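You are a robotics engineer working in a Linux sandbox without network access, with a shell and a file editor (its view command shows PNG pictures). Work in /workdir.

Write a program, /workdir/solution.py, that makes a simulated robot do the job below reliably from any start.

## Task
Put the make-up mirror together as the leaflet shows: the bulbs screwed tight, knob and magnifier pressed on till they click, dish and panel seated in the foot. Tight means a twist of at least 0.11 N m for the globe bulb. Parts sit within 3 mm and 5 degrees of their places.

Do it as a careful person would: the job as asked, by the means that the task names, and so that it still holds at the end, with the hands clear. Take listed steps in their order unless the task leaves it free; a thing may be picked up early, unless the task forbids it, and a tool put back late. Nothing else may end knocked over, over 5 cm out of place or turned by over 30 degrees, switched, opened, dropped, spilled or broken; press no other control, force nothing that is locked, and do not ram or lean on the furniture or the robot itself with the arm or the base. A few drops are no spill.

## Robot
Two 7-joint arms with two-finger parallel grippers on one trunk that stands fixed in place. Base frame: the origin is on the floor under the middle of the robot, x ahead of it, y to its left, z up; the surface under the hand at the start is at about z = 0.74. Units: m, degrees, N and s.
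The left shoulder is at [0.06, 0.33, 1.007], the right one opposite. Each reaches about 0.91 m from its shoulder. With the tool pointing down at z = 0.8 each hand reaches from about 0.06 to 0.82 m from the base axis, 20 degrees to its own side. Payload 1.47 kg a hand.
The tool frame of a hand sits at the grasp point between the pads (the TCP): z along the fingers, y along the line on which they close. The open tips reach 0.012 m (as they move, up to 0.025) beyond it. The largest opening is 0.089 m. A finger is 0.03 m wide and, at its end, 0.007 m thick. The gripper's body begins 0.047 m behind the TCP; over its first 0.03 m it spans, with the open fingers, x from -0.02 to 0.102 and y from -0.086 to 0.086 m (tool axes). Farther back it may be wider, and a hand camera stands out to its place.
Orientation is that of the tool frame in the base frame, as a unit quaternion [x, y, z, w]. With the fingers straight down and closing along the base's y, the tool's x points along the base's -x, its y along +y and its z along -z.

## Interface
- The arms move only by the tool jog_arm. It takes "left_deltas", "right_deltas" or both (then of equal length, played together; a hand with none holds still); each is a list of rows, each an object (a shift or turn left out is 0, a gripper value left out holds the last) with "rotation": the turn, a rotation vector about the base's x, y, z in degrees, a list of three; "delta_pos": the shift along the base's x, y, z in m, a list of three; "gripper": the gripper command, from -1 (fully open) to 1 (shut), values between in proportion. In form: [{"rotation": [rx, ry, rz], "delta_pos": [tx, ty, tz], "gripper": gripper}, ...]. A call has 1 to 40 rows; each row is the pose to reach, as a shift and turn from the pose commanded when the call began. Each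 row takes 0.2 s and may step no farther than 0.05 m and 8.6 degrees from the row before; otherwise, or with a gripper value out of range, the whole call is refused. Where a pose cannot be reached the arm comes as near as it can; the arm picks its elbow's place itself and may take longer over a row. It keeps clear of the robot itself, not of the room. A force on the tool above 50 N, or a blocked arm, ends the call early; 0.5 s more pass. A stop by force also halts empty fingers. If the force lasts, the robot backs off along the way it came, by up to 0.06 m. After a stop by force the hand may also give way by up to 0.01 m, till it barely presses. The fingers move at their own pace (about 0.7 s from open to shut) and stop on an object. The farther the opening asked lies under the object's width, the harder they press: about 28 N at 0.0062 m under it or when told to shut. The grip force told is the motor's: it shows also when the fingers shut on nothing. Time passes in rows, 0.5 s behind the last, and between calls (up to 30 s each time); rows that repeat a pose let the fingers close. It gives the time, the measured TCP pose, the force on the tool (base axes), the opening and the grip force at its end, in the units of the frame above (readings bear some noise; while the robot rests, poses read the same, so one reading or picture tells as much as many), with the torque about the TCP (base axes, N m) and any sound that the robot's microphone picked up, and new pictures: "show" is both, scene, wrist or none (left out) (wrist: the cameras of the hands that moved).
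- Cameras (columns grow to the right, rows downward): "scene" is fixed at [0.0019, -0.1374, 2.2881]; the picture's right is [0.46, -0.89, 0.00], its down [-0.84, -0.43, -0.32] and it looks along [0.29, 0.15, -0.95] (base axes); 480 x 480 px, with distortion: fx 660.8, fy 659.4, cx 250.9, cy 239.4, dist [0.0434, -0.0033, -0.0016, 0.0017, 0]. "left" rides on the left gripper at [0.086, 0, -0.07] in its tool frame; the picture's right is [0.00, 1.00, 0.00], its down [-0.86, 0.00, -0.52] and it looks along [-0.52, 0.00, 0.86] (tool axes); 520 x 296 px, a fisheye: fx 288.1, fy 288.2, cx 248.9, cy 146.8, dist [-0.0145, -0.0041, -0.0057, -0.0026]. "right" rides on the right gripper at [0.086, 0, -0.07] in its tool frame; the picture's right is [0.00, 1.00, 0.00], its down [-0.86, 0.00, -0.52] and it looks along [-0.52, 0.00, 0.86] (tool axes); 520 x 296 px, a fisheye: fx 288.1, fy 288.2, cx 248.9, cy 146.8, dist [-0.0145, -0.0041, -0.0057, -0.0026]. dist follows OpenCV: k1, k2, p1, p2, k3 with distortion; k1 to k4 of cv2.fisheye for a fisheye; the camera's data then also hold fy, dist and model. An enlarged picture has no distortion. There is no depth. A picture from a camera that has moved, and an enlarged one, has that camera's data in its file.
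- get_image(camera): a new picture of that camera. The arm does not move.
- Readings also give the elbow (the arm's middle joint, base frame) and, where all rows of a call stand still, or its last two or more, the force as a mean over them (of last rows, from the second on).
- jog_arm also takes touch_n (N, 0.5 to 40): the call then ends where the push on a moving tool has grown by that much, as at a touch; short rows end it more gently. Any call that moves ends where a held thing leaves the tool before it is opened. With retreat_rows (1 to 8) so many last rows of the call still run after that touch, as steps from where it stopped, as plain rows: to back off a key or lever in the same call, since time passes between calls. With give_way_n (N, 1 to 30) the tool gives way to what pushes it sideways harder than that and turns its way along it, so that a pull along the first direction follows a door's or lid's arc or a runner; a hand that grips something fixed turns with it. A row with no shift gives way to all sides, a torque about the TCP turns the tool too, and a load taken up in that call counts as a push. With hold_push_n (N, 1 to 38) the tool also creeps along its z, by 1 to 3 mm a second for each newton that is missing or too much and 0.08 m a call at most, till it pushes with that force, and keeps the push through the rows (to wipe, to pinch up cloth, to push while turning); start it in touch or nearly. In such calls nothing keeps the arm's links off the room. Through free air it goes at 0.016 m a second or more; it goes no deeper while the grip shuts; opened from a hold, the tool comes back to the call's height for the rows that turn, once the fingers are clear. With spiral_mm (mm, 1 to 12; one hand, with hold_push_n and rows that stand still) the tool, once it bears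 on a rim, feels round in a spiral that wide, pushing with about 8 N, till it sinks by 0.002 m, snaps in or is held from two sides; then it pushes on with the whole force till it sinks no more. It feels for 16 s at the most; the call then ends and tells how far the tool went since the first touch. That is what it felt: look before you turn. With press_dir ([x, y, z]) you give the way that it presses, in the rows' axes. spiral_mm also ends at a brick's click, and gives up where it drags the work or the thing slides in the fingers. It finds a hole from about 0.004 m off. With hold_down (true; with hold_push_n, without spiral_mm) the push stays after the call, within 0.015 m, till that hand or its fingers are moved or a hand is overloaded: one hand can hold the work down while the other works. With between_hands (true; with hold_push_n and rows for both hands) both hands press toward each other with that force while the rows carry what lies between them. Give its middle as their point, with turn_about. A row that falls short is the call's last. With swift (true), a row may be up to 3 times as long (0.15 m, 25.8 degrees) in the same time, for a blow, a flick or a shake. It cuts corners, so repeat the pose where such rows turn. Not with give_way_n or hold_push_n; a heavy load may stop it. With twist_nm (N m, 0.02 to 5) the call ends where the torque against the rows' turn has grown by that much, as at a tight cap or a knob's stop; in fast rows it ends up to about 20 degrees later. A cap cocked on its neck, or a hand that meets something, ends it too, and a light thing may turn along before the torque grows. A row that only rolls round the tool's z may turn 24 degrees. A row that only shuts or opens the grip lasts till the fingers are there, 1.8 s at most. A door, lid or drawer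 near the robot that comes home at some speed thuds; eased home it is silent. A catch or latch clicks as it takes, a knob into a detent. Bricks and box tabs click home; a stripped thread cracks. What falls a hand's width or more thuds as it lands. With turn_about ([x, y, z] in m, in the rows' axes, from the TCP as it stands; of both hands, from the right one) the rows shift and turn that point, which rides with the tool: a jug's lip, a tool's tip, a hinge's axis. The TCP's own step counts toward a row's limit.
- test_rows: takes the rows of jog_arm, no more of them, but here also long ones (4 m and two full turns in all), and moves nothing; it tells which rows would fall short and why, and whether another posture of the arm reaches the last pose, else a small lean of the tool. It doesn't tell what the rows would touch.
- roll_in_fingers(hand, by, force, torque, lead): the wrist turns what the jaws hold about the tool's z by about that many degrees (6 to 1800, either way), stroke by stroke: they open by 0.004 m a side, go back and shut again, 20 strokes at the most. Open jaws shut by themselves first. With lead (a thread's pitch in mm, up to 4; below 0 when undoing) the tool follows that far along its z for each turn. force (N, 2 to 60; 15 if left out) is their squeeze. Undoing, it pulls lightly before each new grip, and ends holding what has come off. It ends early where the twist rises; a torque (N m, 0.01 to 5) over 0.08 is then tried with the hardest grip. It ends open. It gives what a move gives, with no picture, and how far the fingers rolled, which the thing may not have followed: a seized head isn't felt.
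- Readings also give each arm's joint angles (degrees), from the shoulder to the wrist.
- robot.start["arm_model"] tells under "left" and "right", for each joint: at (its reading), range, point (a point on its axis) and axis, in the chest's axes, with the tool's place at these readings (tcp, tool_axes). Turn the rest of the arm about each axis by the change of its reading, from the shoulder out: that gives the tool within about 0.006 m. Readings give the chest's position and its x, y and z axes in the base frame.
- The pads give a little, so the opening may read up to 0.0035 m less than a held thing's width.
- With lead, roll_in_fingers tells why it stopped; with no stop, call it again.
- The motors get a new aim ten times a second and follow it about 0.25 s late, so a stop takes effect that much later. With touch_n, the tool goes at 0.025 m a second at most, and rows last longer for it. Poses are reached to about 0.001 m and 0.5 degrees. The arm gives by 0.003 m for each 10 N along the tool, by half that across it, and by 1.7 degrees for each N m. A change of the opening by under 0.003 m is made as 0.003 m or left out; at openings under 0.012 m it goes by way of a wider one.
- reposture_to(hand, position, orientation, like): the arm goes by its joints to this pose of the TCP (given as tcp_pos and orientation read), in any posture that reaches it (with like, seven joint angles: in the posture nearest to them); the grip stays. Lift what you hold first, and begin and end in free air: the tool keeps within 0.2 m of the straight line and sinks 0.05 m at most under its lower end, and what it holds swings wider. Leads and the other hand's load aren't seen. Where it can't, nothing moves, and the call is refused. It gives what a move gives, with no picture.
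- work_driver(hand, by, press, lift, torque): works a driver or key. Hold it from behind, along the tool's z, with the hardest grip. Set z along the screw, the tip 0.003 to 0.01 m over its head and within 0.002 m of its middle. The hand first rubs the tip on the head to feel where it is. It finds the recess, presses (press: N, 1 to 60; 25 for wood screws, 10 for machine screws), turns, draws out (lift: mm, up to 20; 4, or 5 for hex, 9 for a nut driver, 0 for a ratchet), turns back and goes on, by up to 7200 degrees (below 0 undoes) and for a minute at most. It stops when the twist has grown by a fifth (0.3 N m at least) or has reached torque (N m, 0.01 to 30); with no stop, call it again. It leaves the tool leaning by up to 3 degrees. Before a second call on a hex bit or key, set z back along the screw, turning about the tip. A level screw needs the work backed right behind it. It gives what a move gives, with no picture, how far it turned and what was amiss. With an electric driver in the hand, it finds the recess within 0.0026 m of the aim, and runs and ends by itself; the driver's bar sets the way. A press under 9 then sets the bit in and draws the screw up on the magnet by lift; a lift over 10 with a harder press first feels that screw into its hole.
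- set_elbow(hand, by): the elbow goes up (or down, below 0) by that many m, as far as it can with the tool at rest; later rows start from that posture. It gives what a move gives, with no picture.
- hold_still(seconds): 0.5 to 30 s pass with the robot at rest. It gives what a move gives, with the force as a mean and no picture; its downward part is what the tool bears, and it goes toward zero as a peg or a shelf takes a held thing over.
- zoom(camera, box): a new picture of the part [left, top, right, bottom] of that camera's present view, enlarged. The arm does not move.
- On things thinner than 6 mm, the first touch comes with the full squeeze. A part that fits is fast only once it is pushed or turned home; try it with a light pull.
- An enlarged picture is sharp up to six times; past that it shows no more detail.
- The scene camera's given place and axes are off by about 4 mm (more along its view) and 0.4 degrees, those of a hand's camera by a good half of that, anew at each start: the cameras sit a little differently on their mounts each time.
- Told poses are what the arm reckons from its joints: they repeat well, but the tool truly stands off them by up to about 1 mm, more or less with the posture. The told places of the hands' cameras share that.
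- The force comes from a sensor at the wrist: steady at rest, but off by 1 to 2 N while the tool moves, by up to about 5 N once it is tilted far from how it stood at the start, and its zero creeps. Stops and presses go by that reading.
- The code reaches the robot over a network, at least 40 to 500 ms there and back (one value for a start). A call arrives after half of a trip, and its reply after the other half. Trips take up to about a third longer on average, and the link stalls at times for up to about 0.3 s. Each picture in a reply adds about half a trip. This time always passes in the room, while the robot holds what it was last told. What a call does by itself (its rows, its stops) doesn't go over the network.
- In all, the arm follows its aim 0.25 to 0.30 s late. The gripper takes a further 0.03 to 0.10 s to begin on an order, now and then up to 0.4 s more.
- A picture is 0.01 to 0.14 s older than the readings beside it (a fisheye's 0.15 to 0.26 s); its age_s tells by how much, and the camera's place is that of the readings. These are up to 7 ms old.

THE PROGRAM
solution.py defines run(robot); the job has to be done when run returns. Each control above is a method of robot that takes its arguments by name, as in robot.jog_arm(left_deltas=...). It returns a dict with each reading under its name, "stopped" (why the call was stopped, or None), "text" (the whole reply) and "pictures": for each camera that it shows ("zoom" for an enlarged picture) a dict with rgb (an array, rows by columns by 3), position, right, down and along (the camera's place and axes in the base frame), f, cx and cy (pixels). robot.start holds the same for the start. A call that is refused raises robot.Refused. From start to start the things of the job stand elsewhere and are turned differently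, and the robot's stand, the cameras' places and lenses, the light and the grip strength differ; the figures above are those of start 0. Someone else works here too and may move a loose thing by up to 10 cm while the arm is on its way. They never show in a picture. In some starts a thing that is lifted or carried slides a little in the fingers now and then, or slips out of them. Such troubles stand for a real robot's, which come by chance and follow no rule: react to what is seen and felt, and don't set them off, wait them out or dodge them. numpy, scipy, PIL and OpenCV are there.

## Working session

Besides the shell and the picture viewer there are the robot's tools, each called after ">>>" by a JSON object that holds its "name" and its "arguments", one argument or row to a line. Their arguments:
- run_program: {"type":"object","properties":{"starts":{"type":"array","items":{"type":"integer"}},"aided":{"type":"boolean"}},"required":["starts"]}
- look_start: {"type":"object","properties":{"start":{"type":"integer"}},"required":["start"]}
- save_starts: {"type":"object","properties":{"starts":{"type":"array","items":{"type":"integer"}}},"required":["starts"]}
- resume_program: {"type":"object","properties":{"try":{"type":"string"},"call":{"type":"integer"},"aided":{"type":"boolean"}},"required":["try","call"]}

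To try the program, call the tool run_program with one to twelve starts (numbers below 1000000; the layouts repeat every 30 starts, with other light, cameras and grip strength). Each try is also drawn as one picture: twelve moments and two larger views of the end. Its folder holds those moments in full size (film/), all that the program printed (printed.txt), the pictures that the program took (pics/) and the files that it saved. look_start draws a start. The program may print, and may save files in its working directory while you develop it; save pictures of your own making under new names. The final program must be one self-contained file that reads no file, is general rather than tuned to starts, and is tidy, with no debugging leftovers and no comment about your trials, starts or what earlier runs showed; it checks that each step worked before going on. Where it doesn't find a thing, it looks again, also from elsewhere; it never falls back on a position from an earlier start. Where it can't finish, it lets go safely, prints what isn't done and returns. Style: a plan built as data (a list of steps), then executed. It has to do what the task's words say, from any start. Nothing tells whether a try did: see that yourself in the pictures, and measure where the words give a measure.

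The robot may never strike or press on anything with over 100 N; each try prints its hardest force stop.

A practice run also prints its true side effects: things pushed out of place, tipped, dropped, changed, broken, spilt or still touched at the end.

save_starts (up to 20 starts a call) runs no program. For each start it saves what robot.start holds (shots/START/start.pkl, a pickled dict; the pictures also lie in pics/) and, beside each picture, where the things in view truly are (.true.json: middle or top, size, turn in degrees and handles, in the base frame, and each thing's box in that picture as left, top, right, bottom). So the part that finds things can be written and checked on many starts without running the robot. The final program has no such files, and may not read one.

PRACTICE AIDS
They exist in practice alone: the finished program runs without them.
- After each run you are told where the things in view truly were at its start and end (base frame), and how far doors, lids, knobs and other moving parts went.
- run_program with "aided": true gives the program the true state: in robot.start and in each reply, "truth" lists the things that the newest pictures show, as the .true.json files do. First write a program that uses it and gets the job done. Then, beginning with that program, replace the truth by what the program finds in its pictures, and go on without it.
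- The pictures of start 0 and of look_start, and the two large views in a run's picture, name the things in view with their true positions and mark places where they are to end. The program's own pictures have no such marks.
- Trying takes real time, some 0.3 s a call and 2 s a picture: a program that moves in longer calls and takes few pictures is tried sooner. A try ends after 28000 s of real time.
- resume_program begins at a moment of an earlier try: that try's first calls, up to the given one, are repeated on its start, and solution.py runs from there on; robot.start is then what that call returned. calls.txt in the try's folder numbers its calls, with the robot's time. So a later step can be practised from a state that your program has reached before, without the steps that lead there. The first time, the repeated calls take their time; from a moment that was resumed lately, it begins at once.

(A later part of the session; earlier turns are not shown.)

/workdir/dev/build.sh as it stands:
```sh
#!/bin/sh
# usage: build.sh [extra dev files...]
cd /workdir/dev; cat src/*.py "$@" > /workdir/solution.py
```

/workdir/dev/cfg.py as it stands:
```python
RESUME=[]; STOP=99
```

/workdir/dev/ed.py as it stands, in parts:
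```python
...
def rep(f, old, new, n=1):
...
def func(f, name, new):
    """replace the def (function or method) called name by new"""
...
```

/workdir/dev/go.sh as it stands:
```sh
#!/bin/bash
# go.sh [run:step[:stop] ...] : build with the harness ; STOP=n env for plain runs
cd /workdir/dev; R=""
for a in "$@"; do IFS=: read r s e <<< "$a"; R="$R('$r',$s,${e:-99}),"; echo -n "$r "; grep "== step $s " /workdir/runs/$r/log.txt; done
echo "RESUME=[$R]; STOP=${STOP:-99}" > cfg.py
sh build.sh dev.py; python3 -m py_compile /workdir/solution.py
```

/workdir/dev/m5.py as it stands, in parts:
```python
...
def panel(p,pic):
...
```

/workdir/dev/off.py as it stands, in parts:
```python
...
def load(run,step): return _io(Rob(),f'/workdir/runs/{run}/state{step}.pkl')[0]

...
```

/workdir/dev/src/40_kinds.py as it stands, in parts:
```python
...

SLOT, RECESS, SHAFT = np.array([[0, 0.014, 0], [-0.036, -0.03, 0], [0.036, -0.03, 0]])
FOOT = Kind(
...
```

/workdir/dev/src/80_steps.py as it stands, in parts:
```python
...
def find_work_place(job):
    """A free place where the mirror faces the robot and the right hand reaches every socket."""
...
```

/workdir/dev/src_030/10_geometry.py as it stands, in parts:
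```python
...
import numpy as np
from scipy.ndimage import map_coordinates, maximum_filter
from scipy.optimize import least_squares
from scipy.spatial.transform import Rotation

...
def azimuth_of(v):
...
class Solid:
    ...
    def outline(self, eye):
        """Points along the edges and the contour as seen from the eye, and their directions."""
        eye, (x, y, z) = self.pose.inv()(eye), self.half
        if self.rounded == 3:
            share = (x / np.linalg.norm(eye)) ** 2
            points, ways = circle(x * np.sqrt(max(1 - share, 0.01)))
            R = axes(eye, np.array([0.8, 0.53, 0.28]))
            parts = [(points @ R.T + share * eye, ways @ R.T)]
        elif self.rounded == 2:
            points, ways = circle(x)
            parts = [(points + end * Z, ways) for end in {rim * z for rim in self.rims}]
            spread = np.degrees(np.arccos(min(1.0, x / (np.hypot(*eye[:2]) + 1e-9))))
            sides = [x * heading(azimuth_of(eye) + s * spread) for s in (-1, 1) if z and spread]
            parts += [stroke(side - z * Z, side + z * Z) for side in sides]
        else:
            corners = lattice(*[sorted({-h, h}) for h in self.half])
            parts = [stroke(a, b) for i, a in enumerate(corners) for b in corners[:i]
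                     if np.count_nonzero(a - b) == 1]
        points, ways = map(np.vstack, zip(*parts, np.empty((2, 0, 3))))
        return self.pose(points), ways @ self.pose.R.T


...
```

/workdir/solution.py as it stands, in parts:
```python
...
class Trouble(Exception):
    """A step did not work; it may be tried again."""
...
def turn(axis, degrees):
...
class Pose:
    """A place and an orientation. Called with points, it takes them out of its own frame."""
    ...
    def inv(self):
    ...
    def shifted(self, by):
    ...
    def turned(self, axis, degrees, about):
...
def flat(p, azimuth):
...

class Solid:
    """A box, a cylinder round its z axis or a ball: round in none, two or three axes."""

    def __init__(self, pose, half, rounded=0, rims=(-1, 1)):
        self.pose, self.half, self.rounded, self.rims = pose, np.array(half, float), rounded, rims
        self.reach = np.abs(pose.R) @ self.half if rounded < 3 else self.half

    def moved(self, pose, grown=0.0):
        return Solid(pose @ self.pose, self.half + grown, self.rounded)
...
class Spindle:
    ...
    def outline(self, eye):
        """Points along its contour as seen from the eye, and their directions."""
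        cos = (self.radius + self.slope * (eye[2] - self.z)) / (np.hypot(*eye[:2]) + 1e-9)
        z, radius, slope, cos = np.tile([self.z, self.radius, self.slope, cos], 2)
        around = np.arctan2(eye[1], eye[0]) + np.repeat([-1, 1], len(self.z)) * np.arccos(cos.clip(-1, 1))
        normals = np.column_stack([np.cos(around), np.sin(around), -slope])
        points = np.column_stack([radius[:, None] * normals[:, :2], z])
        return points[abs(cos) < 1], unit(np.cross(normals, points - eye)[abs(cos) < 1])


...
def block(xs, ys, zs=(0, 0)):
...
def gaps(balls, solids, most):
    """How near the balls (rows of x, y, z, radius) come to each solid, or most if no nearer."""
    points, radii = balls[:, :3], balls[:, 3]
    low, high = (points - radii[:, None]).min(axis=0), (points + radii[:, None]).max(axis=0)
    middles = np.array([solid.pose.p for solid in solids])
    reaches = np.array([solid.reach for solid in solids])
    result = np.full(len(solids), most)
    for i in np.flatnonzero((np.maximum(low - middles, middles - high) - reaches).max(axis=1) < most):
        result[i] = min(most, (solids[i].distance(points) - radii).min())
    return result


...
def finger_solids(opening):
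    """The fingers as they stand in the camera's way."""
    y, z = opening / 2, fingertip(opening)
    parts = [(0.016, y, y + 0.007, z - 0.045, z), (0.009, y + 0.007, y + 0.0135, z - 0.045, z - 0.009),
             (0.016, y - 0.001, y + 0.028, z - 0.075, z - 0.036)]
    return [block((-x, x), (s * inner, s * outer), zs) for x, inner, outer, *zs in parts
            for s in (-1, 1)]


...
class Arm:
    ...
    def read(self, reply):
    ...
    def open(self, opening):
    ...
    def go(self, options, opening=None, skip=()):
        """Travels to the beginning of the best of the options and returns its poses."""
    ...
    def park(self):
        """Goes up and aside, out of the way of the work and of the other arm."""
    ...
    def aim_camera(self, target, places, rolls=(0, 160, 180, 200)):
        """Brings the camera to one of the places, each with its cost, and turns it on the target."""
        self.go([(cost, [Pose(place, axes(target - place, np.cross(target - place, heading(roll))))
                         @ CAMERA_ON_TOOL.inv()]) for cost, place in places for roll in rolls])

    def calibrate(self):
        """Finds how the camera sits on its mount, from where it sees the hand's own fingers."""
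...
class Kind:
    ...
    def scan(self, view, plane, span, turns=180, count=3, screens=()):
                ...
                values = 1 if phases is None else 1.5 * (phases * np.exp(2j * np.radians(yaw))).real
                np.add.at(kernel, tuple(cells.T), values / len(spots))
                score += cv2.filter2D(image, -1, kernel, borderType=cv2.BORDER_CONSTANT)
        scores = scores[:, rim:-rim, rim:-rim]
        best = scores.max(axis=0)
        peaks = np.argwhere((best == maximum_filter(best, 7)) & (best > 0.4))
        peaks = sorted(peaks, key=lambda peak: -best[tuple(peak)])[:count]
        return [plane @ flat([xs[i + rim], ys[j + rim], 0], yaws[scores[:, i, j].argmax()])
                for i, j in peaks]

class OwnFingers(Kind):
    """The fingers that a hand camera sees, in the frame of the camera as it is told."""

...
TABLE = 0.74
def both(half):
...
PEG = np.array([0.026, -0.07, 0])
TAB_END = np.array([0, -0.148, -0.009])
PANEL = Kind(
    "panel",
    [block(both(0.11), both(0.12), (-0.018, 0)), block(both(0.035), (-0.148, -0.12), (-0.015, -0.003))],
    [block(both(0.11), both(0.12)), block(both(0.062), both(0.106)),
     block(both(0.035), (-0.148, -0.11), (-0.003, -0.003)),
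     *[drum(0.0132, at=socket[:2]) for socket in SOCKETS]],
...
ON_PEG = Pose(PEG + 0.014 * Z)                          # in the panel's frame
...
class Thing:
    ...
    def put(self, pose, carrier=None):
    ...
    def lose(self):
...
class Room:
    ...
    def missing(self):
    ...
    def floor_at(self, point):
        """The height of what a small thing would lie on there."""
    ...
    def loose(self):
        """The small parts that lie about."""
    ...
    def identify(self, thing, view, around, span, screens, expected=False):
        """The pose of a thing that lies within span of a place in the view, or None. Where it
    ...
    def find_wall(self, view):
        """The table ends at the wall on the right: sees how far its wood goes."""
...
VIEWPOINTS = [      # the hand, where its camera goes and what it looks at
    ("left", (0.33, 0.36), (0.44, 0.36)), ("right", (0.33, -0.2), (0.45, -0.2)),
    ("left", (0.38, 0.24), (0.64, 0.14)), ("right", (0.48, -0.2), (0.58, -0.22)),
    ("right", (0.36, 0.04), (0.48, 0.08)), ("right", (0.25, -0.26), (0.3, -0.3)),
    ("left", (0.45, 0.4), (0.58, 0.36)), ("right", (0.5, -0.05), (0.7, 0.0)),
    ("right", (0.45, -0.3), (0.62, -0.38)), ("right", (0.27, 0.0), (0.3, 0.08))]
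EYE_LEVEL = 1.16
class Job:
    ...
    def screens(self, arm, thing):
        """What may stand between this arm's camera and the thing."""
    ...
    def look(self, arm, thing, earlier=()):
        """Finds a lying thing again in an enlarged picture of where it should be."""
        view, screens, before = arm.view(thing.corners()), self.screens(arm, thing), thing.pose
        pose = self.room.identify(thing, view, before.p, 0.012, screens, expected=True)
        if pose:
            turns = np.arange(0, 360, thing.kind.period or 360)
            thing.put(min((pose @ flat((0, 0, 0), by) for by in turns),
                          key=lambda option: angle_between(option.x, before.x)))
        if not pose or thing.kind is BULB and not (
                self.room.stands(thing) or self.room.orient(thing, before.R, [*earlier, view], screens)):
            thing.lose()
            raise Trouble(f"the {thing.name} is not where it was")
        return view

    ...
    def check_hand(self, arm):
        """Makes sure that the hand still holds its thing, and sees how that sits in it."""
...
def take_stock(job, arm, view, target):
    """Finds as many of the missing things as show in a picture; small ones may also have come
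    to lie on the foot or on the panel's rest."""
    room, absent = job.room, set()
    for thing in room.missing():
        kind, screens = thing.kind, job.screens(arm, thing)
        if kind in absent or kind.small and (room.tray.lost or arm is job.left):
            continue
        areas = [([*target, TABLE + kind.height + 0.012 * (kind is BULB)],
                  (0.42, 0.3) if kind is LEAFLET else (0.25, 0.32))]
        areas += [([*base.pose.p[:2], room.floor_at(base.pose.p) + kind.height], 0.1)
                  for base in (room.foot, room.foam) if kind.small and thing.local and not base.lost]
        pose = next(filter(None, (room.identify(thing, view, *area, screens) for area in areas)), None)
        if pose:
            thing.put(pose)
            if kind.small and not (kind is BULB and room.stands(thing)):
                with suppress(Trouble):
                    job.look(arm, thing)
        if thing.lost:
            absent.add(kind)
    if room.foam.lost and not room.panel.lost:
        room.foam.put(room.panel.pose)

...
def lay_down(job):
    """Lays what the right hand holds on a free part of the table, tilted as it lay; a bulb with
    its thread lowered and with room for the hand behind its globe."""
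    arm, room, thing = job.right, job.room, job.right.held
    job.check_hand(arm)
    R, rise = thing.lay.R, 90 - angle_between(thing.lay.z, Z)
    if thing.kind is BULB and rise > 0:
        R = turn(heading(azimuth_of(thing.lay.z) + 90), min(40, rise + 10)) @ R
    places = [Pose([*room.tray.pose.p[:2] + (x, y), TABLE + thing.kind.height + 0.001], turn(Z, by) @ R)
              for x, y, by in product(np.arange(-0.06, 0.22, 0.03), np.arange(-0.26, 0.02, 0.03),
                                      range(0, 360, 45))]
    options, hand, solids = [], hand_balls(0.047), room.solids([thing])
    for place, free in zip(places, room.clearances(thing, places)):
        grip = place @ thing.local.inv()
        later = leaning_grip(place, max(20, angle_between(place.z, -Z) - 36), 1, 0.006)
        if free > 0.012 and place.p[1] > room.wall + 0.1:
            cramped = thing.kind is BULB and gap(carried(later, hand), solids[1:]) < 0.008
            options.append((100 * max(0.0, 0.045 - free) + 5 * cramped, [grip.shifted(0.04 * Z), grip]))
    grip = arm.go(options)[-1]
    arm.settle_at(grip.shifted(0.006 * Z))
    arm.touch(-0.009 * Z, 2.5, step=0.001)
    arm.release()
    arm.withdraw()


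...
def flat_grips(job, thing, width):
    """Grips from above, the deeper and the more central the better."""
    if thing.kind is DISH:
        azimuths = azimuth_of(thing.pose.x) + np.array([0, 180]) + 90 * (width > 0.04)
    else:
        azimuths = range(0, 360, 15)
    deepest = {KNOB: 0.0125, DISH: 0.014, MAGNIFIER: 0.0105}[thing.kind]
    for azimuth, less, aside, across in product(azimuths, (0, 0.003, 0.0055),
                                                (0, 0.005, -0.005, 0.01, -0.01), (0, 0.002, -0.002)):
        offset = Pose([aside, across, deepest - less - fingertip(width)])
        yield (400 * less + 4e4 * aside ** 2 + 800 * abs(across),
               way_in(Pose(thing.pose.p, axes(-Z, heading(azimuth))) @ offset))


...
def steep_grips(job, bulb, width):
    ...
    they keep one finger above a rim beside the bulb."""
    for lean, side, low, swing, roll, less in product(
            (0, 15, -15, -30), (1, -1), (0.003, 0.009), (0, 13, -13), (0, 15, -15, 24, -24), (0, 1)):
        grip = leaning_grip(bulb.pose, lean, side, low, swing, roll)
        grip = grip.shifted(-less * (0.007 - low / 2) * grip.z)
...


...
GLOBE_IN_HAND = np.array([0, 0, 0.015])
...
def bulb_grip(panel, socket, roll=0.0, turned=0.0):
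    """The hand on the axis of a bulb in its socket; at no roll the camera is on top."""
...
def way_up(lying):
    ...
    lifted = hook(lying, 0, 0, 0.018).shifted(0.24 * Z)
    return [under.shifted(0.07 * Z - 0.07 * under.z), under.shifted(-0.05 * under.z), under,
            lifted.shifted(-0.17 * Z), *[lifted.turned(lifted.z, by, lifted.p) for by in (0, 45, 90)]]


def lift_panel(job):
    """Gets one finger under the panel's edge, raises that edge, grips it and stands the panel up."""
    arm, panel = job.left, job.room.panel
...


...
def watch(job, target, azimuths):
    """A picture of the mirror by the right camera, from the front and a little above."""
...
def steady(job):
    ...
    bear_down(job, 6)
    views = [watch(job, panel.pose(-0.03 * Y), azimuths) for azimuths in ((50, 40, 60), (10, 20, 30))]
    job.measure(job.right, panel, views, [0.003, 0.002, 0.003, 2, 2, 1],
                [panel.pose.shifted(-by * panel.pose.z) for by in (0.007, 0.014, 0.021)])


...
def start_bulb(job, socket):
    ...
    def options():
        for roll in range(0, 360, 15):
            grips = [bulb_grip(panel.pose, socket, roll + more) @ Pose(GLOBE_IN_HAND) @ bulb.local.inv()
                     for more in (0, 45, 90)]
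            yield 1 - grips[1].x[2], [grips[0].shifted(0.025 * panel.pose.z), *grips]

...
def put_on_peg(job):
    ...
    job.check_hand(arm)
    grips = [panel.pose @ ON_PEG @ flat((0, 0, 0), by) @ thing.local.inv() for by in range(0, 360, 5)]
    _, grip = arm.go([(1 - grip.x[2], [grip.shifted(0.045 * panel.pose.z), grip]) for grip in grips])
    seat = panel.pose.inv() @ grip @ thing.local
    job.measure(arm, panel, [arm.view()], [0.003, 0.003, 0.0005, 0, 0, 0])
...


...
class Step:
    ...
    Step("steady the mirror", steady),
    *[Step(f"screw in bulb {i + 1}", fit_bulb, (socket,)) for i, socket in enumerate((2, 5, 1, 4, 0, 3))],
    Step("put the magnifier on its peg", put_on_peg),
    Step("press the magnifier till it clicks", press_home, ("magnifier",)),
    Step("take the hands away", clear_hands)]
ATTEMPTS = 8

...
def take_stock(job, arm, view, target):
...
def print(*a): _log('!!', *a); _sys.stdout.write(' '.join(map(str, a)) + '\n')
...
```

```bash
cd /workdir/dev; python3 - <<'EOF'
from ed import *
import glob,re
rep('10','''        around = np.arctan2(eye[1], eye[0]) + np.repeat([-1, 1], len(self.z)) * np.arccos(cos.clip(-1, 1))
''','''        spread = np.repeat([-1, 1], len(self.z)) * np.arccos(cos.clip(-1, 1))
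        around = np.arctan2(eye[1], eye[0]) + spread
''')
rep('10','''    result = np.full(len(solids), most)
    for i in np.flatnonzero((np.maximum(low - middles, middles - high) - reaches).max(axis=1) < most):
''','''    at_least = (np.maximum(low - middles, middles - high) - reaches).max(axis=1)
    result = np.full(len(solids), most)
    for i in np.flatnonzero(at_least < most):
''')
rep('20','''    parts = [(0.016, y, y + 0.007, z - 0.045, z), (0.009, y + 0.007, y + 0.0135, z - 0.045, z - 0.009),
''','''    parts = [(0.016, y, y + 0.007, z - 0.045, z),
             (0.009, y + 0.007, y + 0.0135, z - 0.045, z - 0.009),
''')
rep('20','Brings the camera to one of the places, each with its cost, and turns it on the target.','Turns the camera on the target from one of the places, each given with its cost.')
rep('40','''    [block(both(0.11), both(0.12), (-0.018, 0)), block(both(0.035), (-0.148, -0.12), (-0.015, -0.003))],
''','''    [block(both(0.11), both(0.12), (-0.018, 0)),
     block(both(0.035), (-0.148, -0.12), (-0.015, -0.003))],
''')
rep('40','TAB_END = np.array([0, -0.148, -0.009])\n','')
func('60','search','''
def survey(job, arm, place, target):
    """Looks down on the target from about that place, and notes the missing things there."""
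    room = job.room
    if abs(place[1] - arm.other.pose.p[1]) < 0.36 and not (job.steadied or arm.other.held):
        arm.other.park()
    offsets = (0, 0), (-0.08, 0), (0, -0.1), (0, 0.1), (-0.1, -0.15)
    try:
        arm.aim_camera(np.array([*target, TABLE]),
                       [(30 * np.hypot(*by), np.array([*np.add(place, by), EYE_LEVEL]))
                        for by in offsets])
    except NoRoom:
        return
    if arm.wood is None:
        arm.calibrate()
        arm.wood = arm.view().wood
    view, tray = arm.view(), room.tray
    if arm is job.right and not tray.lost:
        tray.put(room.identify(tray, view, tray.pose.p, 0.1, job.screens(arm, tray)) or tray.pose)
    take_stock(job, arm, view, target)
    if arm is job.right and not tray.lost:
        room.find_wall(view)


def search(job):
    """Looks from one place after another till nothing is missing, first where it was last."""
    room = job.room
    last = [("left" if thing is room.panel else "right", *(thing.pose.p[:2] - [[0.1, 0], [0, 0]]))
            for thing in room.missing() if thing.local]
    for side, place, target in last + VIEWPOINTS:
        arm = getattr(job, side)
        if room.missing() and not (arm is job.left and (job.steadied or arm.held)):
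            survey(job, arm, place, target)
    names = [thing.name for thing in room.missing()]
    if names:
        for thing in room.loose():      # one of them may have been taken for another
            thing.lose()
        raise Trouble("not found: " + ", ".join(names))
''')
rep('60','''        areas += [([*base.pose.p[:2], room.floor_at(base.pose.p) + kind.height], 0.1)
                  for base in (room.foot, room.foam) if kind.small and thing.local and not base.lost]
        pose = next(filter(None, (room.identify(thing, view, *area, screens) for area in areas)), None)
''','''        if kind.small and thing.local:
            areas += [([*base.pose.p[:2], room.floor_at(base.pose.p) + kind.height], 0.1)
                      for base in (room.foot, room.foam) if not base.lost]
        poses = (room.identify(thing, view, *area, screens) for area in areas)
        pose = next(filter(None, poses), None)
''')
rep('70','''            options.append((100 * max(0.0, 0.045 - free) + 5 * cramped, [grip.shifted(0.04 * Z), grip]))
''','''            cost = 100 * max(0.0, 0.045 - free) + 5 * cramped
            options.append((cost, [grip.shifted(0.04 * Z), grip]))
''')
rep('70','''    for azimuth, less, aside, across in product(azimuths, (0, 0.003, 0.0055),
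                                                (0, 0.005, -0.005, 0.01, -0.01), (0, 0.002, -0.002)):
''','''    for azimuth, less, aside, across in product(
            azimuths, (0, 0.003, 0.0055), (0, 0.005, -0.005, 0.01, -0.01), (0, 0.002, -0.002)):
''')
rep('70','''    for lean, side, low, swing, roll, less in product(
            (0, 15, -15, -30), (1, -1), (0.003, 0.009), (0, 13, -13), (0, 15, -15, 24, -24), (0, 1)):
''','''    for lean, side, low, swing, roll, less in product((0, 15, -15, -30), (1, -1), (0.003, 0.009),
                                                      (0, 13, -13), (0, 15, -15, 24, -24), (0, 1)):
''')
rep('80','''    return [under.shifted(0.07 * Z - 0.07 * under.z), under.shifted(-0.05 * under.z), under,
            lifted.shifted(-0.17 * Z), *[lifted.turned(lifted.z, by, lifted.p) for by in (0, 45, 90)]]
''','''    turning = [lifted.turned(lifted.z, by, lifted.p) for by in (0, 45, 90)]
    return [under.shifted(0.07 * Z - 0.07 * under.z), under.shifted(-0.05 * under.z), under,
            lifted.shifted(-0.17 * Z), *turning]
''')
rep('80',"Gets one finger under the panel's edge, raises that edge, grips it and stands the panel up.","Raises the panel's edge with one finger, grips that edge and stands the panel up.")
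rep('80','''    views = [watch(job, panel.pose(-0.03 * Y), azimuths) for azimuths in ((50, 40, 60), (10, 20, 30))]
''','''    views = [watch(job, panel.pose(-0.03 * Y), around) for around in ((50, 40, 60), (10, 20, 30))]
''')
rep('80','''            grips = [bulb_grip(panel.pose, socket, roll + more) @ Pose(GLOBE_IN_HAND) @ bulb.local.inv()
                     for more in (0, 45, 90)]
''','''            grips = [bulb_grip(panel.pose, socket, roll + more) @ as_held for more in (0, 45, 90)]
''')
rep('80','''    job.check_hand(arm)

    def options():
''','''    job.check_hand(arm)
    as_held = Pose(GLOBE_IN_HAND) @ bulb.local.inv()

    def options():
''')
rep('80','''    grips = [panel.pose @ ON_PEG @ flat((0, 0, 0), by) @ thing.local.inv() for by in range(0, 360, 5)]
    _, grip = arm.go([(1 - grip.x[2], [grip.shifted(0.045 * panel.pose.z), grip]) for grip in grips])
''','''    grips = [panel.pose @ ON_PEG @ spun(by) @ thing.local.inv() for by in range(0, 360, 5)]
    before = 0.045 * panel.pose.z
    _, grip = arm.go([(1 - grip.x[2], [grip.shifted(before), grip]) for grip in grips])
''')
rep('80','flat((0, 0, 0), by)','spun(by)')
rep('60','flat((0, 0, 0), by)','spun(by)')
rep('10','''class Solid:''','''def spun(degrees):
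    return Pose(R=turn(Z, degrees))


class Solid:''')
rep('90','''    *[Step(f"screw in bulb {i + 1}", fit_bulb, (socket,)) for i, socket in enumerate((2, 5, 1, 4, 0, 3))],
''','''    *[Step(f"screw in bulb {i + 1}", fit_bulb, (socket,))
      for i, socket in enumerate((2, 5, 1, 4, 0, 3))],
''')
rep('90','ATTEMPTS = 8','ATTEMPTS = 10')
rep('30','''                for i, j in peaks]

class OwnFingers''','''                for i, j in peaks]


class OwnFingers''')
fs=sorted(glob.glob('src/*.py'))
for f in fs:
    s=open(f).read().strip('\n')+('\n' if f==fs[-1] else '\n\n\n')
    open(f,'w').write(s)
EOF
awk 'length>100{print FILENAME":"FNR": "$0}' src/*.py; sh build.sh; python3 - <<'EOF'
import ast,re,collections
s=open('/workdir/solution.py').read(); t=ast.parse(s)
words=collections.Counter(re.findall(r'[A-Za-z_]\w*',re.sub(r'""".*?"""|#.*','',s,flags=0)))
for n in ast.walk(t):
    if isinstance(n,(ast.FunctionDef,ast.ClassDef)) and words[n.name]<2: print('unused def',n.name)
    if isinstance(n,ast.Attribute) and isinstance(n.ctx,ast.Store) and words[n.attr]<2: print('unused attr',n.attr)
for n in t.body:
    if isinstance(n,ast.Assign):
        for x in ast.walk(n.targets[0]):
            if isinstance(x,ast.Name) and words[x.id]<2: print('unused',x.id)
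    if isinstance(n,(ast.Import,ast.ImportFrom)):
        for a in n.names:
            if words[a.asname or a.name]<2: print('unused import',a.name)
for f in ast.walk(t):
    if isinstance(f,ast.FunctionDef):
        st={x.id for x in ast.walk(f) if isinstance(x,ast.Name) and isinstance(x.ctx,ast.Store)}|{a.arg for a in f.args.args}
        ld={x.id for x in ast.walk(f) if isinstance(x,ast.Name) and isinstance(x.ctx,ast.Load)}
        if st-ld-{'_','self'}: print(f.name,'unused locals',st-ld-{'_','self'})
print(re.findall(r'\n{4,}.{30}',s), len(s.split('\n')))
EOF
```

```text
unused def run
unused def __call__
unused def __matmul__
unused import map_coordinates
unused import least_squares
unused SLOT
flat_grips unused locals {'job'}
upright_grips unused locals {'width', 'job'}
steep_grips unused locals {'width', 'job'}
outline unused locals {'y'}
scan unused locals {'score'}
outline unused locals {'pose'}
[] 2189
```

```bash
cd /workdir/dev; python3 - <<'EOF'
from ed import *
rep('10','from scipy.ndimage import map_coordinates, maximum_filter\nfrom scipy.optimize import least_squares\n','from scipy.ndimage import maximum_filter\n')
rep('40','SLOT, RECESS, SHAFT = np.array([[0, 0.014, 0], [-0.036, -0.03, 0], [0.036, -0.03, 0]])','RECESS, SHAFT = np.array([[-0.036, -0.03, 0], [0.036, -0.03, 0]])')
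rep('10','eye, (x, y, z) = self.pose.inv()(eye), self.half','eye, (x, _, z) = self.pose.inv()(eye), self.half')
EOF
./go.sh; cat > t36.py <<'EOF'
from off import *
for s in (5,7,14,18,16,0,1,2,4,6,9,11):
    job=load(f'030_start{s}',1); p=find_work_place(job); q=load(f'030_start{s}',2).work_place
    print(s,p.p,round(azimuth_of(p.x)),'was',q.p,round(azimuth_of(q.x)))
EOF
python3 t36.py
```

```text
5 [0.622 0.028 0.775] -90 was [0.622 0.028 0.775] -90
7 [0.547 0.156 0.775] -90 was [0.547 0.156 0.775] -90
14 [0.5367 0.132  0.775 ] -90 was [0.5367 0.132  0.775 ] -90
18 [0.5316 0.116  0.775 ] -90 was [0.5316 0.116  0.775 ] -90
16 [0.525 0.084 0.775] -90 was [0.525 0.084 0.775] -90
0 [0.525 0.132 0.775] -90 was [0.525 0.132 0.775] -90
1 [0.495 0.164 0.775] -70 was [0.495 0.164 0.775] -70
2 [0.51  0.14  0.775] -90 was [0.51  0.14  0.775] -90
4 [0.555 0.148 0.775] -80 was [0.555 0.148 0.775] -80
6 [0.555 0.084 0.775] -90 was [0.555 0.084 0.775] -90
9 [0.495 0.1   0.775] -90 was [0.495 0.1   0.775] -90
11 [0.5477 0.156  0.775 ] -80 was [0.5477 0.156  0.775 ] -80
```

>>> {"name": "run_program", "arguments": {
  "starts": [5,14,3,8,10,12,13,15,17,19]
}}

```text
start 5: the program ran to its end; ended at 1847 s after 1006 calls; force stops 0; side effects: none; picture: runs/031_start5/film.png
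truly, at the start (base frame, m): mirror foot middle [0.482, -0.005, 0.762], turned 20.0 degrees; mirror panel middle [0.502, 0.262, 0.782], turned -73.0 degrees; pink ring dish middle [0.646, -0.195, 0.752], turned -32.0 degrees; globe bulb middle [0.436, -0.153, 0.771], turned 90.0 degrees; globe bulb middle [0.498, -0.153, 0.771], turned 90.0 degrees; globe bulb middle [0.56, -0.153, 0.771], turned 90.0 degrees; globe bulb middle [0.472, -0.251, 0.76], turned -37.0 degrees; globe bulb middle [0.492, -0.376, 0.754], turned -99.0 degrees; globe bulb middle [0.41, -0.383, 0.754], turned -93.0 degrees; dimmer knob middle [0.42, -0.281, 0.752], turned 90.0 degrees; round magnifier middle [0.554, -0.409, 0.747], turned 92.0 degrees; blue parts tray middle [0.498, -0.225, 0.749], turned -90.0 degrees; foam mirror rest middle [0.515, 0.266, 0.755], turned -73.0 degrees; mirror leaflet middle [0.834, -0.016, 0.873], turned -103.0 degrees
truly, at the end (base frame, m): mirror foot middle [0.637, 0.029, 0.762], turned -89.0 degrees; mirror panel middle [0.647, 0.03, 0.882], turned -89.0 degrees; pink ring dish middle [0.606, 0.064, 0.78], turned -89.0 degrees; globe bulb middle [0.626, 0.116, 0.896], turned 91.0 degrees; globe bulb middle [0.626, 0.116, 0.976], turned 91.0 degrees; globe bulb middle [0.629, -0.056, 0.976], turned 91.0 degrees; globe bulb middle [0.629, -0.056, 0.896], turned 91.0 degrees; globe bulb middle [0.626, 0.116, 0.816], turned 91.0 degrees; globe bulb middle [0.629, -0.056, 0.816], turned -89.0 degrees; dimmer knob middle [0.608, -0.007, 0.785], turned 121.0 degrees; round magnifier middle [0.635, 0.004, 0.826], turned -89.0 degrees; blue parts tray middle [0.498, -0.224, 0.749], turned -90.0 degrees; foam mirror rest middle [0.515, 0.267, 0.755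], turned -73.0 degrees
The mirror is put together.

start 14: the program ran to its end; ended at 1458 s after 937 calls; force stops 0; side effects: none; picture: runs/031_start14/film.png
truly, at the start (base frame, m): mirror foot middle [0.53, 0.122, 0.762], turned -46.0 degrees; mirror panel middle [0.561, 0.361, 0.782], turned -91.0 degrees; pink ring dish middle [0.536, -0.181, 0.756], turned 0.0 degrees; globe bulb middle [0.486, -0.053, 0.771], turned 90.0 degrees; globe bulb middle [0.548, -0.053, 0.771], turned 90.0 degrees; globe bulb middle [0.61, -0.053, 0.771], turned 90.0 degrees; globe bulb middle [0.603, -0.286, 0.756], turned 35.0 degrees; globe bulb middle [0.496, -0.317, 0.756], turned -99.0 degrees; globe bulb middle [0.649, -0.115, 0.768], turned 102.0 degrees; dimmer knob middle [0.47, -0.181, 0.752], turned 90.0 degrees; round magnifier middle [0.614, -0.181, 0.751], turned 90.0 degrees; blue parts tray middle [0.548, -0.125, 0.749], turned -90.0 degrees
truly, at the end (base frame, m): mirror foot middle [0.55, 0.133, 0.762], turned -89.0 degrees; mirror panel middle [0.56, 0.133, 0.882], turned -89.0 degrees; pink ring dish middle [0.519, 0.168, 0.78], turned 90.0 degrees; globe bulb middle [0.539, 0.219, 0.896], turned 91.0 degrees; globe bulb middle [0.542, 0.047, 0.976], turned 91.0 degrees; globe bulb middle [0.539, 0.219, 0.976], turned -89.0 degrees; globe bulb middle [0.539, 0.219, 0.816], turned 91.0 degrees; globe bulb middle [0.542, 0.047, 0.816], turned 91.0 degrees; globe bulb middle [0.542, 0.047, 0.896], turned -89.0 degrees; dimmer knob middle [0.52, 0.096, 0.785], turned 121.0 degrees; round magnifier middle [0.547, 0.107, 0.826], turned 91.0 degrees; blue parts tray middle [0.548, -0.123, 0.749], turned -90.0 degrees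; foam mirror rest middle [0.575, 0.362, 0.755], turned -91.0 degrees
The mirror is put together.

start 3: the program ran to its end; ended at 1583 s after 1008 calls; force stops 0; side effects: none; picture: runs/031_start3/film.png
truly, at the start (base frame, m): mirror foot middle [0.46, 0.117, 0.762], turned -131.0 degrees; mirror panel middle [0.535, 0.366, 0.782], turned -87.0 degrees; pink ring dish middle [0.606, -0.258, 0.752], turned -158.0 degrees; globe bulb middle [0.436, -0.053, 0.771], turned 90.0 degrees; globe bulb middle [0.498, -0.053, 0.771], turned 90.0 degrees; globe bulb middle [0.56, -0.053, 0.771], turned 90.0 degrees; globe bulb middle [0.637, -0.18, 0.756], turned 96.0 degrees; globe bulb middle [0.568, -0.154, 0.76], turned 158.0 degrees; globe bulb middle [0.47, -0.184, 0.76], turned -8.0 degrees; dimmer knob middle [0.42, -0.181, 0.752], turned 90.0 degrees; round magnifier middle [0.48, -0.296, 0.747], turned 15.0 degrees; blue parts tray middle [0.498, -0.125, 0.749], turned -90.0 degrees; mirror leaflet middle [0.82, 0.099, 0.873], turned -98.0 degrees
truly, at the end (base frame, m): mirror foot middle [0.535, 0.135, 0.762], turned -89.0 degrees; mirror panel middle [0.545, 0.136, 0.882], turned -89.0 degrees; pink ring dish middle [0.503, 0.171, 0.78], turned -89.0 degrees; globe bulb middle [0.523, 0.222, 0.896], turned 91.0 degrees; globe bulb middle [0.527, 0.05, 0.976], turned 91.0 degrees; globe bulb middle [0.523, 0.222, 0.976], turned 92.0 degrees; globe bulb middle [0.527, 0.05, 0.816], turned -89.0 degrees; globe bulb middle [0.527, 0.05, 0.896], turned -89.0 degrees; globe bulb middle [0.523, 0.222, 0.816], turned -89.0 degrees; dimmer knob middle [0.505, 0.099, 0.785], turned 121.0 degrees; round magnifier middle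 [0.532, 0.11, 0.826], turned 91.0 degrees; blue parts tray middle [0.498, -0.125, 0.749], turned -90.0 degrees; foam mirror rest middle [0.549, 0.367, 0.755], turned -87.0 degrees
stand the foot facing the robot: the left hand was stopped: stopped in row 1 (left hand): the held thing left the tool; the commanded pose is now the measured one
The mirror is put together.

start 8: the program ran to its end; ended at 1468 s after 905 calls; force stops 0; side effects: none; picture: runs/031_start8/film.png
truly, at the start (base frame, m): mirror foot middle [0.392, 0.128, 0.762], turned -132.0 degrees; mirror panel middle [0.425, 0.43, 0.782], turned -76.0 degrees; pink ring dish middle [0.386, -0.181, 0.756], turned 0.0 degrees; globe bulb middle [0.336, -0.053, 0.771], turned 90.0 degrees; globe bulb middle [0.398, -0.053, 0.771], turned 90.0 degrees; globe bulb middle [0.46, -0.053, 0.771], turned 90.0 degrees; globe bulb middle [0.491, -0.272, 0.756], turned 36.0 degrees; globe bulb middle [0.398, -0.11, 0.771], turned 90.0 degrees; globe bulb middle [0.46, -0.11, 0.771], turned 90.0 degrees; dimmer knob middle [0.32, -0.181, 0.752], turned 90.0 degrees; round magnifier middle [0.544, -0.14, 0.747], turned -13.0 degrees; mirror leaflet middle [0.722, 0.193, 0.873], turned -83.0 degrees; blue parts tray middle [0.398, -0.125, 0.749], turned -90.0 degrees; foam mirror rest middle [0.438, 0.434, 0.755], turned -76.0 degrees
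truly, at the end (base frame, m): mirror foot middle [0.536, 0.132, 0.762], turned -88.0 degrees; mirror panel middle [0.546, 0.133, 0.882], turned -88.0 degrees; pink ring dish middle [0.504, 0.167, 0.78], turned 92.0 degrees; globe bulb middle [0.524, 0.218, 0.976], turned 92.0 degrees; globe bulb middle [0.524, 0.218, 0.896], turned 92.0 degrees; globe bulb middle [0.529, 0.046, 0.976], turned 92.0 degrees; globe bulb middle [0.53, 0.046, 0.816], turned -89.0 degrees; globe bulb middle [0.524, 0.218, 0.816], turned 92.0 degrees; globe bulb middle [0.53, 0.046, 0.896], turned 92.0 degrees; dimmer knob middle [0.507, 0.095, 0.785], turned 122.0 degrees; round magnifier middle [0.534, 0.107, 0.826], turned 92.0 degrees; foam mirror rest middle [0.438, 0.434, 0.755], turned -76.0 degrees; blue parts tray middle [0.398, -0.124, 0.749], turned -90.0 degrees
The mirror is put together.

start 10: the program ran to its end; ended at 1635 s after 1013 calls; force stops 0; side effects: none; picture: runs/031_start10/film.png
truly, at the start (base frame, m): mirror foot middle [0.476, 0.074, 0.762], turned 153.0 degrees; mirror panel middle [0.516, 0.335, 0.782], turned -87.0 degrees; pink ring dish middle [0.509, -0.231, 0.756], turned 44.0 degrees; globe bulb middle [0.436, -0.103, 0.771], turned 90.0 degrees; globe bulb middle [0.498, -0.103, 0.771], turned 90.0 degrees; globe bulb middle [0.56, -0.103, 0.771], turned 90.0 degrees; globe bulb middle [0.436, -0.16, 0.771], turned 90.0 degrees; globe bulb middle [0.568, -0.224, 0.758], turned 157.0 degrees; globe bulb middle [0.636, -0.171, 0.756], turned -97.0 degrees; dimmer knob middle [0.42, -0.231, 0.752], turned 90.0 degrees; round magnifier middle [0.572, -0.344, 0.747], turned -140.0 degrees; blue parts tray middle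 [0.498, -0.175, 0.749], turned -90.0 degrees
truly, at the end (base frame, m): mirror foot middle [0.622, 0.105, 0.762], turned -89.0 degrees; mirror panel middle [0.632, 0.106, 0.882], turned -89.0 degrees; pink ring dish middle [0.591, 0.14, 0.78], turned 91.0 degrees; globe bulb middle [0.61, 0.191, 0.976], turned -89.0 degrees; globe bulb middle [0.614, 0.019, 0.976], turned 91.0 degrees; globe bulb middle [0.61, 0.191, 0.896], turned 91.0 degrees; globe bulb middle [0.614, 0.019, 0.896], turned 91.0 degrees; globe bulb middle [0.61, 0.191, 0.816], turned 91.0 degrees; globe bulb middle [0.614, 0.019, 0.816], turned 91.0 degrees; dimmer knob middle [0.592, 0.068, 0.785], turned 30.0 degrees; round magnifier middle [0.619, 0.079, 0.826], turned -89.0 degrees; blue parts tray middle [0.5, -0.175, 0.749], turned -90.0 degrees; foam mirror rest middle [0.529, 0.336, 0.755], turned -87.0 degrees
put the knob on its shaft: the knob does not go into its place
seat the panel: the panel does not go into its slot
The mirror is put together.

start 12: the program ran to its end; ended at 1779 s after 962 calls; force stops 0; side effects: none; picture: runs/031_start12/film.png
truly, at the start (base frame, m): mirror foot middle [0.549, 0.16, 0.762], turned 159.0 degrees; mirror panel middle [0.528, 0.42, 0.782], turned -82.0 degrees; pink ring dish middle [0.497, -0.299, 0.752], turned -116.0 degrees; globe bulb middle [0.473, -0.046, 0.771], turned 91.0 degrees; globe bulb middle [0.535, -0.045, 0.771], turned 91.0 degrees; globe bulb middle [0.597, -0.044, 0.771], turned 91.0 degrees; globe bulb middle [0.474, -0.103, 0.771], turned 91.0 degrees; globe bulb middle [0.691, -0.17, 0.756], turned -45.0 degrees; globe bulb middle [0.587, -0.17, 0.76], turned -179.0 degrees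; dimmer knob middle [0.46, -0.174, 0.752], turned 91.0 degrees; round magnifier middle [0.574, -0.278, 0.747], turned 114.0 degrees; blue parts tray middle [0.536, -0.117, 0.749], turned -89.0 degrees
truly, at the end (base frame, m): mirror foot middle [0.506, 0.17, 0.762], turned -69.0 degrees; mirror panel middle [0.515, 0.174, 0.882], turned -69.0 degrees; pink ring dish middle [0.465, 0.192, 0.78], turned -70.0 degrees; globe bulb middle [0.466, 0.247, 0.896], turned -69.0 degrees; globe bulb middle [0.466, 0.247, 0.976], turned -69.0 degrees; globe bulb middle [0.528, 0.087, 0.976], turned 111.0 degrees; globe bulb middle [0.528, 0.087, 0.896], turned -69.0 degrees; globe bulb middle [0.466, 0.247, 0.816], turned 111.0 degrees; globe bulb middle [0.528, 0.087, 0.816], turned 111.0 degrees; dimmer knob middle [0.491, 0.126, 0.785], turned 113.0 degrees; round magnifier middle [0.512, 0.145, 0.826], turned -69.0 degrees; foam mirror rest middle [0.542, 0.422, 0.755], turned -82.0 degrees; blue parts tray middle [0.536, -0.117, 0.749], turned -89.0 degrees
seat the dish: the dish is not where it was
The mirror is put together.

start 13: the program ran to its end; ended at 1518 s after 911 calls; force stops 0; side effects: none; picture: runs/031_start13/film.png
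truly, at the start (base frame, m): mirror foot middle [0.428, 0.143, 0.762], turned 173.0 degrees; mirror panel middle [0.37, 0.377, 0.782], turned -77.0 degrees; pink ring dish middle [0.452, -0.306, 0.752], turned 123.0 degrees; globe bulb middle [0.321, -0.043, 0.771], turned 92.0 degrees; globe bulb middle [0.383, -0.04, 0.771], turned 92.0 degrees; globe bulb middle [0.445, -0.037, 0.771], turned 92.0 degrees; globe bulb middle [0.337, -0.279, 0.756], turned -49.0 degrees; globe bulb middle [0.386, -0.097, 0.771], turned 92.0 degrees; globe bulb middle [0.379, -0.165, 0.76], turned -166.0 degrees; dimmer knob middle [0.311, -0.171, 0.752], turned 92.0 degrees; round magnifier middle [0.537, -0.089, 0.747], turned -94.0 degrees; mirror leaflet middle [0.711, 0.129, 0.873], turned -88.0 degrees; blue parts tray middle [0.386, -0.112, 0.749], turned -88.0 degrees
truly, at the end (base frame, m): mirror foot middle [0.524, 0.15, 0.762], turned -89.0 degrees; mirror panel middle [0.534, 0.151, 0.882], turned -89.0 degrees; pink ring dish middle [0.493, 0.185, 0.78], turned -89.0 degrees; globe bulb middle [0.513, 0.237, 0.896], turned 91.0 degrees; globe bulb middle [0.516, 0.065, 0.976], turned 91.0 degrees; globe bulb middle [0.513, 0.237, 0.976], turned 91.0 degrees; globe bulb middle [0.516, 0.065, 0.816], turned 91.0 degrees; globe bulb middle [0.516, 0.065, 0.896], turned 91.0 degrees; globe bulb middle [0.513, 0.237, 0.816], turned 91.0 degrees; dimmer knob middle [0.494, 0.114, 0.785], turned 124.0 degrees; round magnifier middle [0.521, 0.125, 0.826], turned -89.0 degrees; foam mirror rest middle [0.384, 0.38, 0.755], turned -77.0 degrees; blue parts tray middle [0.385, -0.112, 0.749], turned -88.0 degrees
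The mirror is put together.

start 15: the program ran to its end; ended at 1552 s after 1036 calls; force stops 0; side effects: none; picture: runs/031_start15/film.png
truly, at the start (base frame, m): mirror foot middle [0.362, 0.183, 0.762], turned 7.0 degrees; mirror panel middle [0.371, 0.41, 0.782], turned -87.0 degrees; pink ring dish middle [0.379, -0.17, 0.756], turned 3.0 degrees; globe bulb middle [0.323, -0.045, 0.771], turned 93.0 degrees; globe bulb middle [0.385, -0.042, 0.771], turned 93.0 degrees; globe bulb middle [0.447, -0.039, 0.771], turned 93.0 degrees; globe bulb middle [0.331, -0.139, 0.76], turned -86.0 degrees; globe bulb middle [0.388, -0.099, 0.771], turned 93.0 degrees; globe bulb middle [0.389, -0.306, 0.756], turned 31.0 degrees; dimmer knob middle [0.313, -0.173, 0.752], turned 93.0 degrees; round magnifier middle [0.467, -0.146, 0.751], turned 60.0 degrees; mirror leaflet middle [0.697, 0.173, 0.873], turned -89.0 degrees; blue parts tray middle [0.388, -0.114, 0.749], turned -87.0 degrees; foam mirror rest middle [0.385, 0.411, 0.755], turned -87.0 degrees
truly, at the end (base frame, m): mirror foot middle [0.482, 0.173, 0.762], turned -68.0 degrees; mirror panel middle [0.491, 0.178, 0.882], turned -68.0 degrees; pink ring dish middle [0.441, 0.196, 0.78], turned 112.0 degrees; globe bulb middle [0.442, 0.25, 0.896], turned 112.0 degrees; globe bulb middle [0.505, 0.09, 0.976], turned 112.0 degrees; globe bulb middle [0.442, 0.25, 0.976], turned -68.0 degrees; globe bulb middle [0.442, 0.25, 0.816], turned 112.0 degrees; globe bulb middle [0.505, 0.09, 0.896], turned 112.0 degrees; globe bulb middle [0.505, 0.09, 0.816], turned -70.0 degrees; dimmer knob middle [0.467, 0.129, 0.785], turned 144.0 degrees; round magnifier middle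 [0.489, 0.149, 0.826], turned -68.0 degrees; foam mirror rest middle [0.384, 0.411, 0.755], turned -87.0 degrees; blue parts tray middle [0.386, -0.112, 0.749], turned -88.0 degrees
screw in bulb 6: the hand has no room to turn the bulb
screw in bulb 6: the hand has no room to turn the bulb
screw in bulb 6: the hand has no room to turn the bulb
screw in bulb 6: the hand has no room to turn the bulb
The mirror is put together.

start 17: the program ran to its end; ended at 1441 s after 879 calls; force stops 0; side effects: none; picture: runs/031_start17/film.png
truly, at the start (base frame, m): mirror foot middle [0.481, 0.143, 0.762], turned 44.0 degrees; mirror panel middle [0.423, 0.411, 0.782], turned -85.0 degrees; pink ring dish middle [0.594, -0.109, 0.752], turned -28.0 degrees; globe bulb middle [0.378, -0.062, 0.771], turned 85.0 degrees; globe bulb middle [0.44, -0.067, 0.771], turned 85.0 degrees; globe bulb middle [0.501, -0.072, 0.771], turned 85.0 degrees; globe bulb middle [0.373, -0.119, 0.771], turned 85.0 degrees; globe bulb middle [0.358, -0.282, 0.756], turned -102.0 degrees; globe bulb middle [0.497, -0.129, 0.771], turned 85.0 degrees; dimmer knob middle [0.352, -0.189, 0.752], turned 85.0 degrees; round magnifier middle [0.466, -0.193, 0.751], turned -35.0 degrees; blue parts tray middle [0.434, -0.139, 0.749], turned -95.0 degrees; foam mirror rest middle [0.437, 0.412, 0.755], turned -85.0 degrees; mirror leaflet middle [0.779, 0.065, 0.873], turned -79.0 degrees
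truly, at the end (base frame, m): mirror foot middle [0.571, 0.127, 0.762], turned -89.0 degrees; mirror panel middle [0.581, 0.127, 0.882], turned -89.0 degrees; pink ring dish middle [0.54, 0.162, 0.78], turned 91.0 degrees; globe bulb middle [0.56, 0.213, 0.976], turned 91.0 degrees; globe bulb middle [0.563, 0.041, 0.976], turned 91.0 degrees; globe bulb middle [0.56, 0.213, 0.896], turned 91.0 degrees; globe bulb middle [0.563, 0.041, 0.896], turned 91.0 degrees; globe bulb middle [0.563, 0.041, 0.816], turned 91.0 degrees; globe bulb middle [0.56, 0.213, 0.816], turned 91.0 degrees; dimmer knob middle [0.542, 0.09, 0.785], turned 117.0 degrees; round magnifier middle [0.569, 0.101, 0.826], turned 91.0 degrees; foam mirror rest middle [0.437, 0.412, 0.755], turned -85.0 degrees; blue parts tray middle [0.433, -0.139, 0.749], turned -95.0 degrees
The mirror is put together.

start 19: the program ran to its end; ended at 1589 s after 971 calls; force stops 0; side effects: none; picture: runs/031_start19/film.png
truly, at the start (base frame, m): mirror foot middle [0.42, 0.052, 0.762], turned 10.0 degrees; mirror panel middle [0.442, 0.312, 0.782], turned -86.0 degrees; pink ring dish middle [0.43, -0.221, 0.756], turned 4.0 degrees; globe bulb middle [0.37, -0.098, 0.771], turned 94.0 degrees; globe bulb middle [0.432, -0.093, 0.771], turned 94.0 degrees; globe bulb middle [0.494, -0.088, 0.771], turned 94.0 degrees; globe bulb middle [0.496, -0.218, 0.76], turned -101.0 degrees; globe bulb middle [0.531, -0.307, 0.756], turned -169.0 degrees; globe bulb middle [0.375, -0.154, 0.771], turned -35.0 degrees; dimmer knob middle [0.364, -0.226, 0.752], turned 94.0 degrees; round magnifier middle [0.436, -0.299, 0.747], turned 28.0 degrees; blue parts tray middle [0.437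, -0.164, 0.749], turned -86.0 degrees; foam mirror rest middle [0.456, 0.313, 0.755], turned -86.0 degrees
truly, at the end (base frame, m): mirror foot middle [0.578, 0.087, 0.762], turned -89.0 degrees; mirror panel middle [0.589, 0.088, 0.882], turned -89.0 degrees; pink ring dish middle [0.548, 0.123, 0.78], turned 91.0 degrees; globe bulb middle [0.568, 0.174, 0.896], turned 91.0 degrees; globe bulb middle [0.57, 0.002, 0.976], turned 91.0 degrees; globe bulb middle [0.568, 0.174, 0.976], turned 91.0 degrees; globe bulb middle [0.568, 0.174, 0.816], turned 91.0 degrees; globe bulb middle [0.57, 0.002, 0.816], turned -89.0 degrees; globe bulb middle [0.57, 0.002, 0.896], turned -89.0 degrees; dimmer knob middle [0.549, 0.051, 0.785], turned 125.0 degrees; round magnifier middle [0.576, 0.062, 0.826], turned 91.0 degrees; blue parts tray middle [0.437, -0.164, 0.749], turned -86.0 degrees; foam mirror rest middle [0.456, 0.314, 0.755], turned -86.0 degrees
stand the foot facing the robot: the foot is not where it was
The mirror is put together.
```

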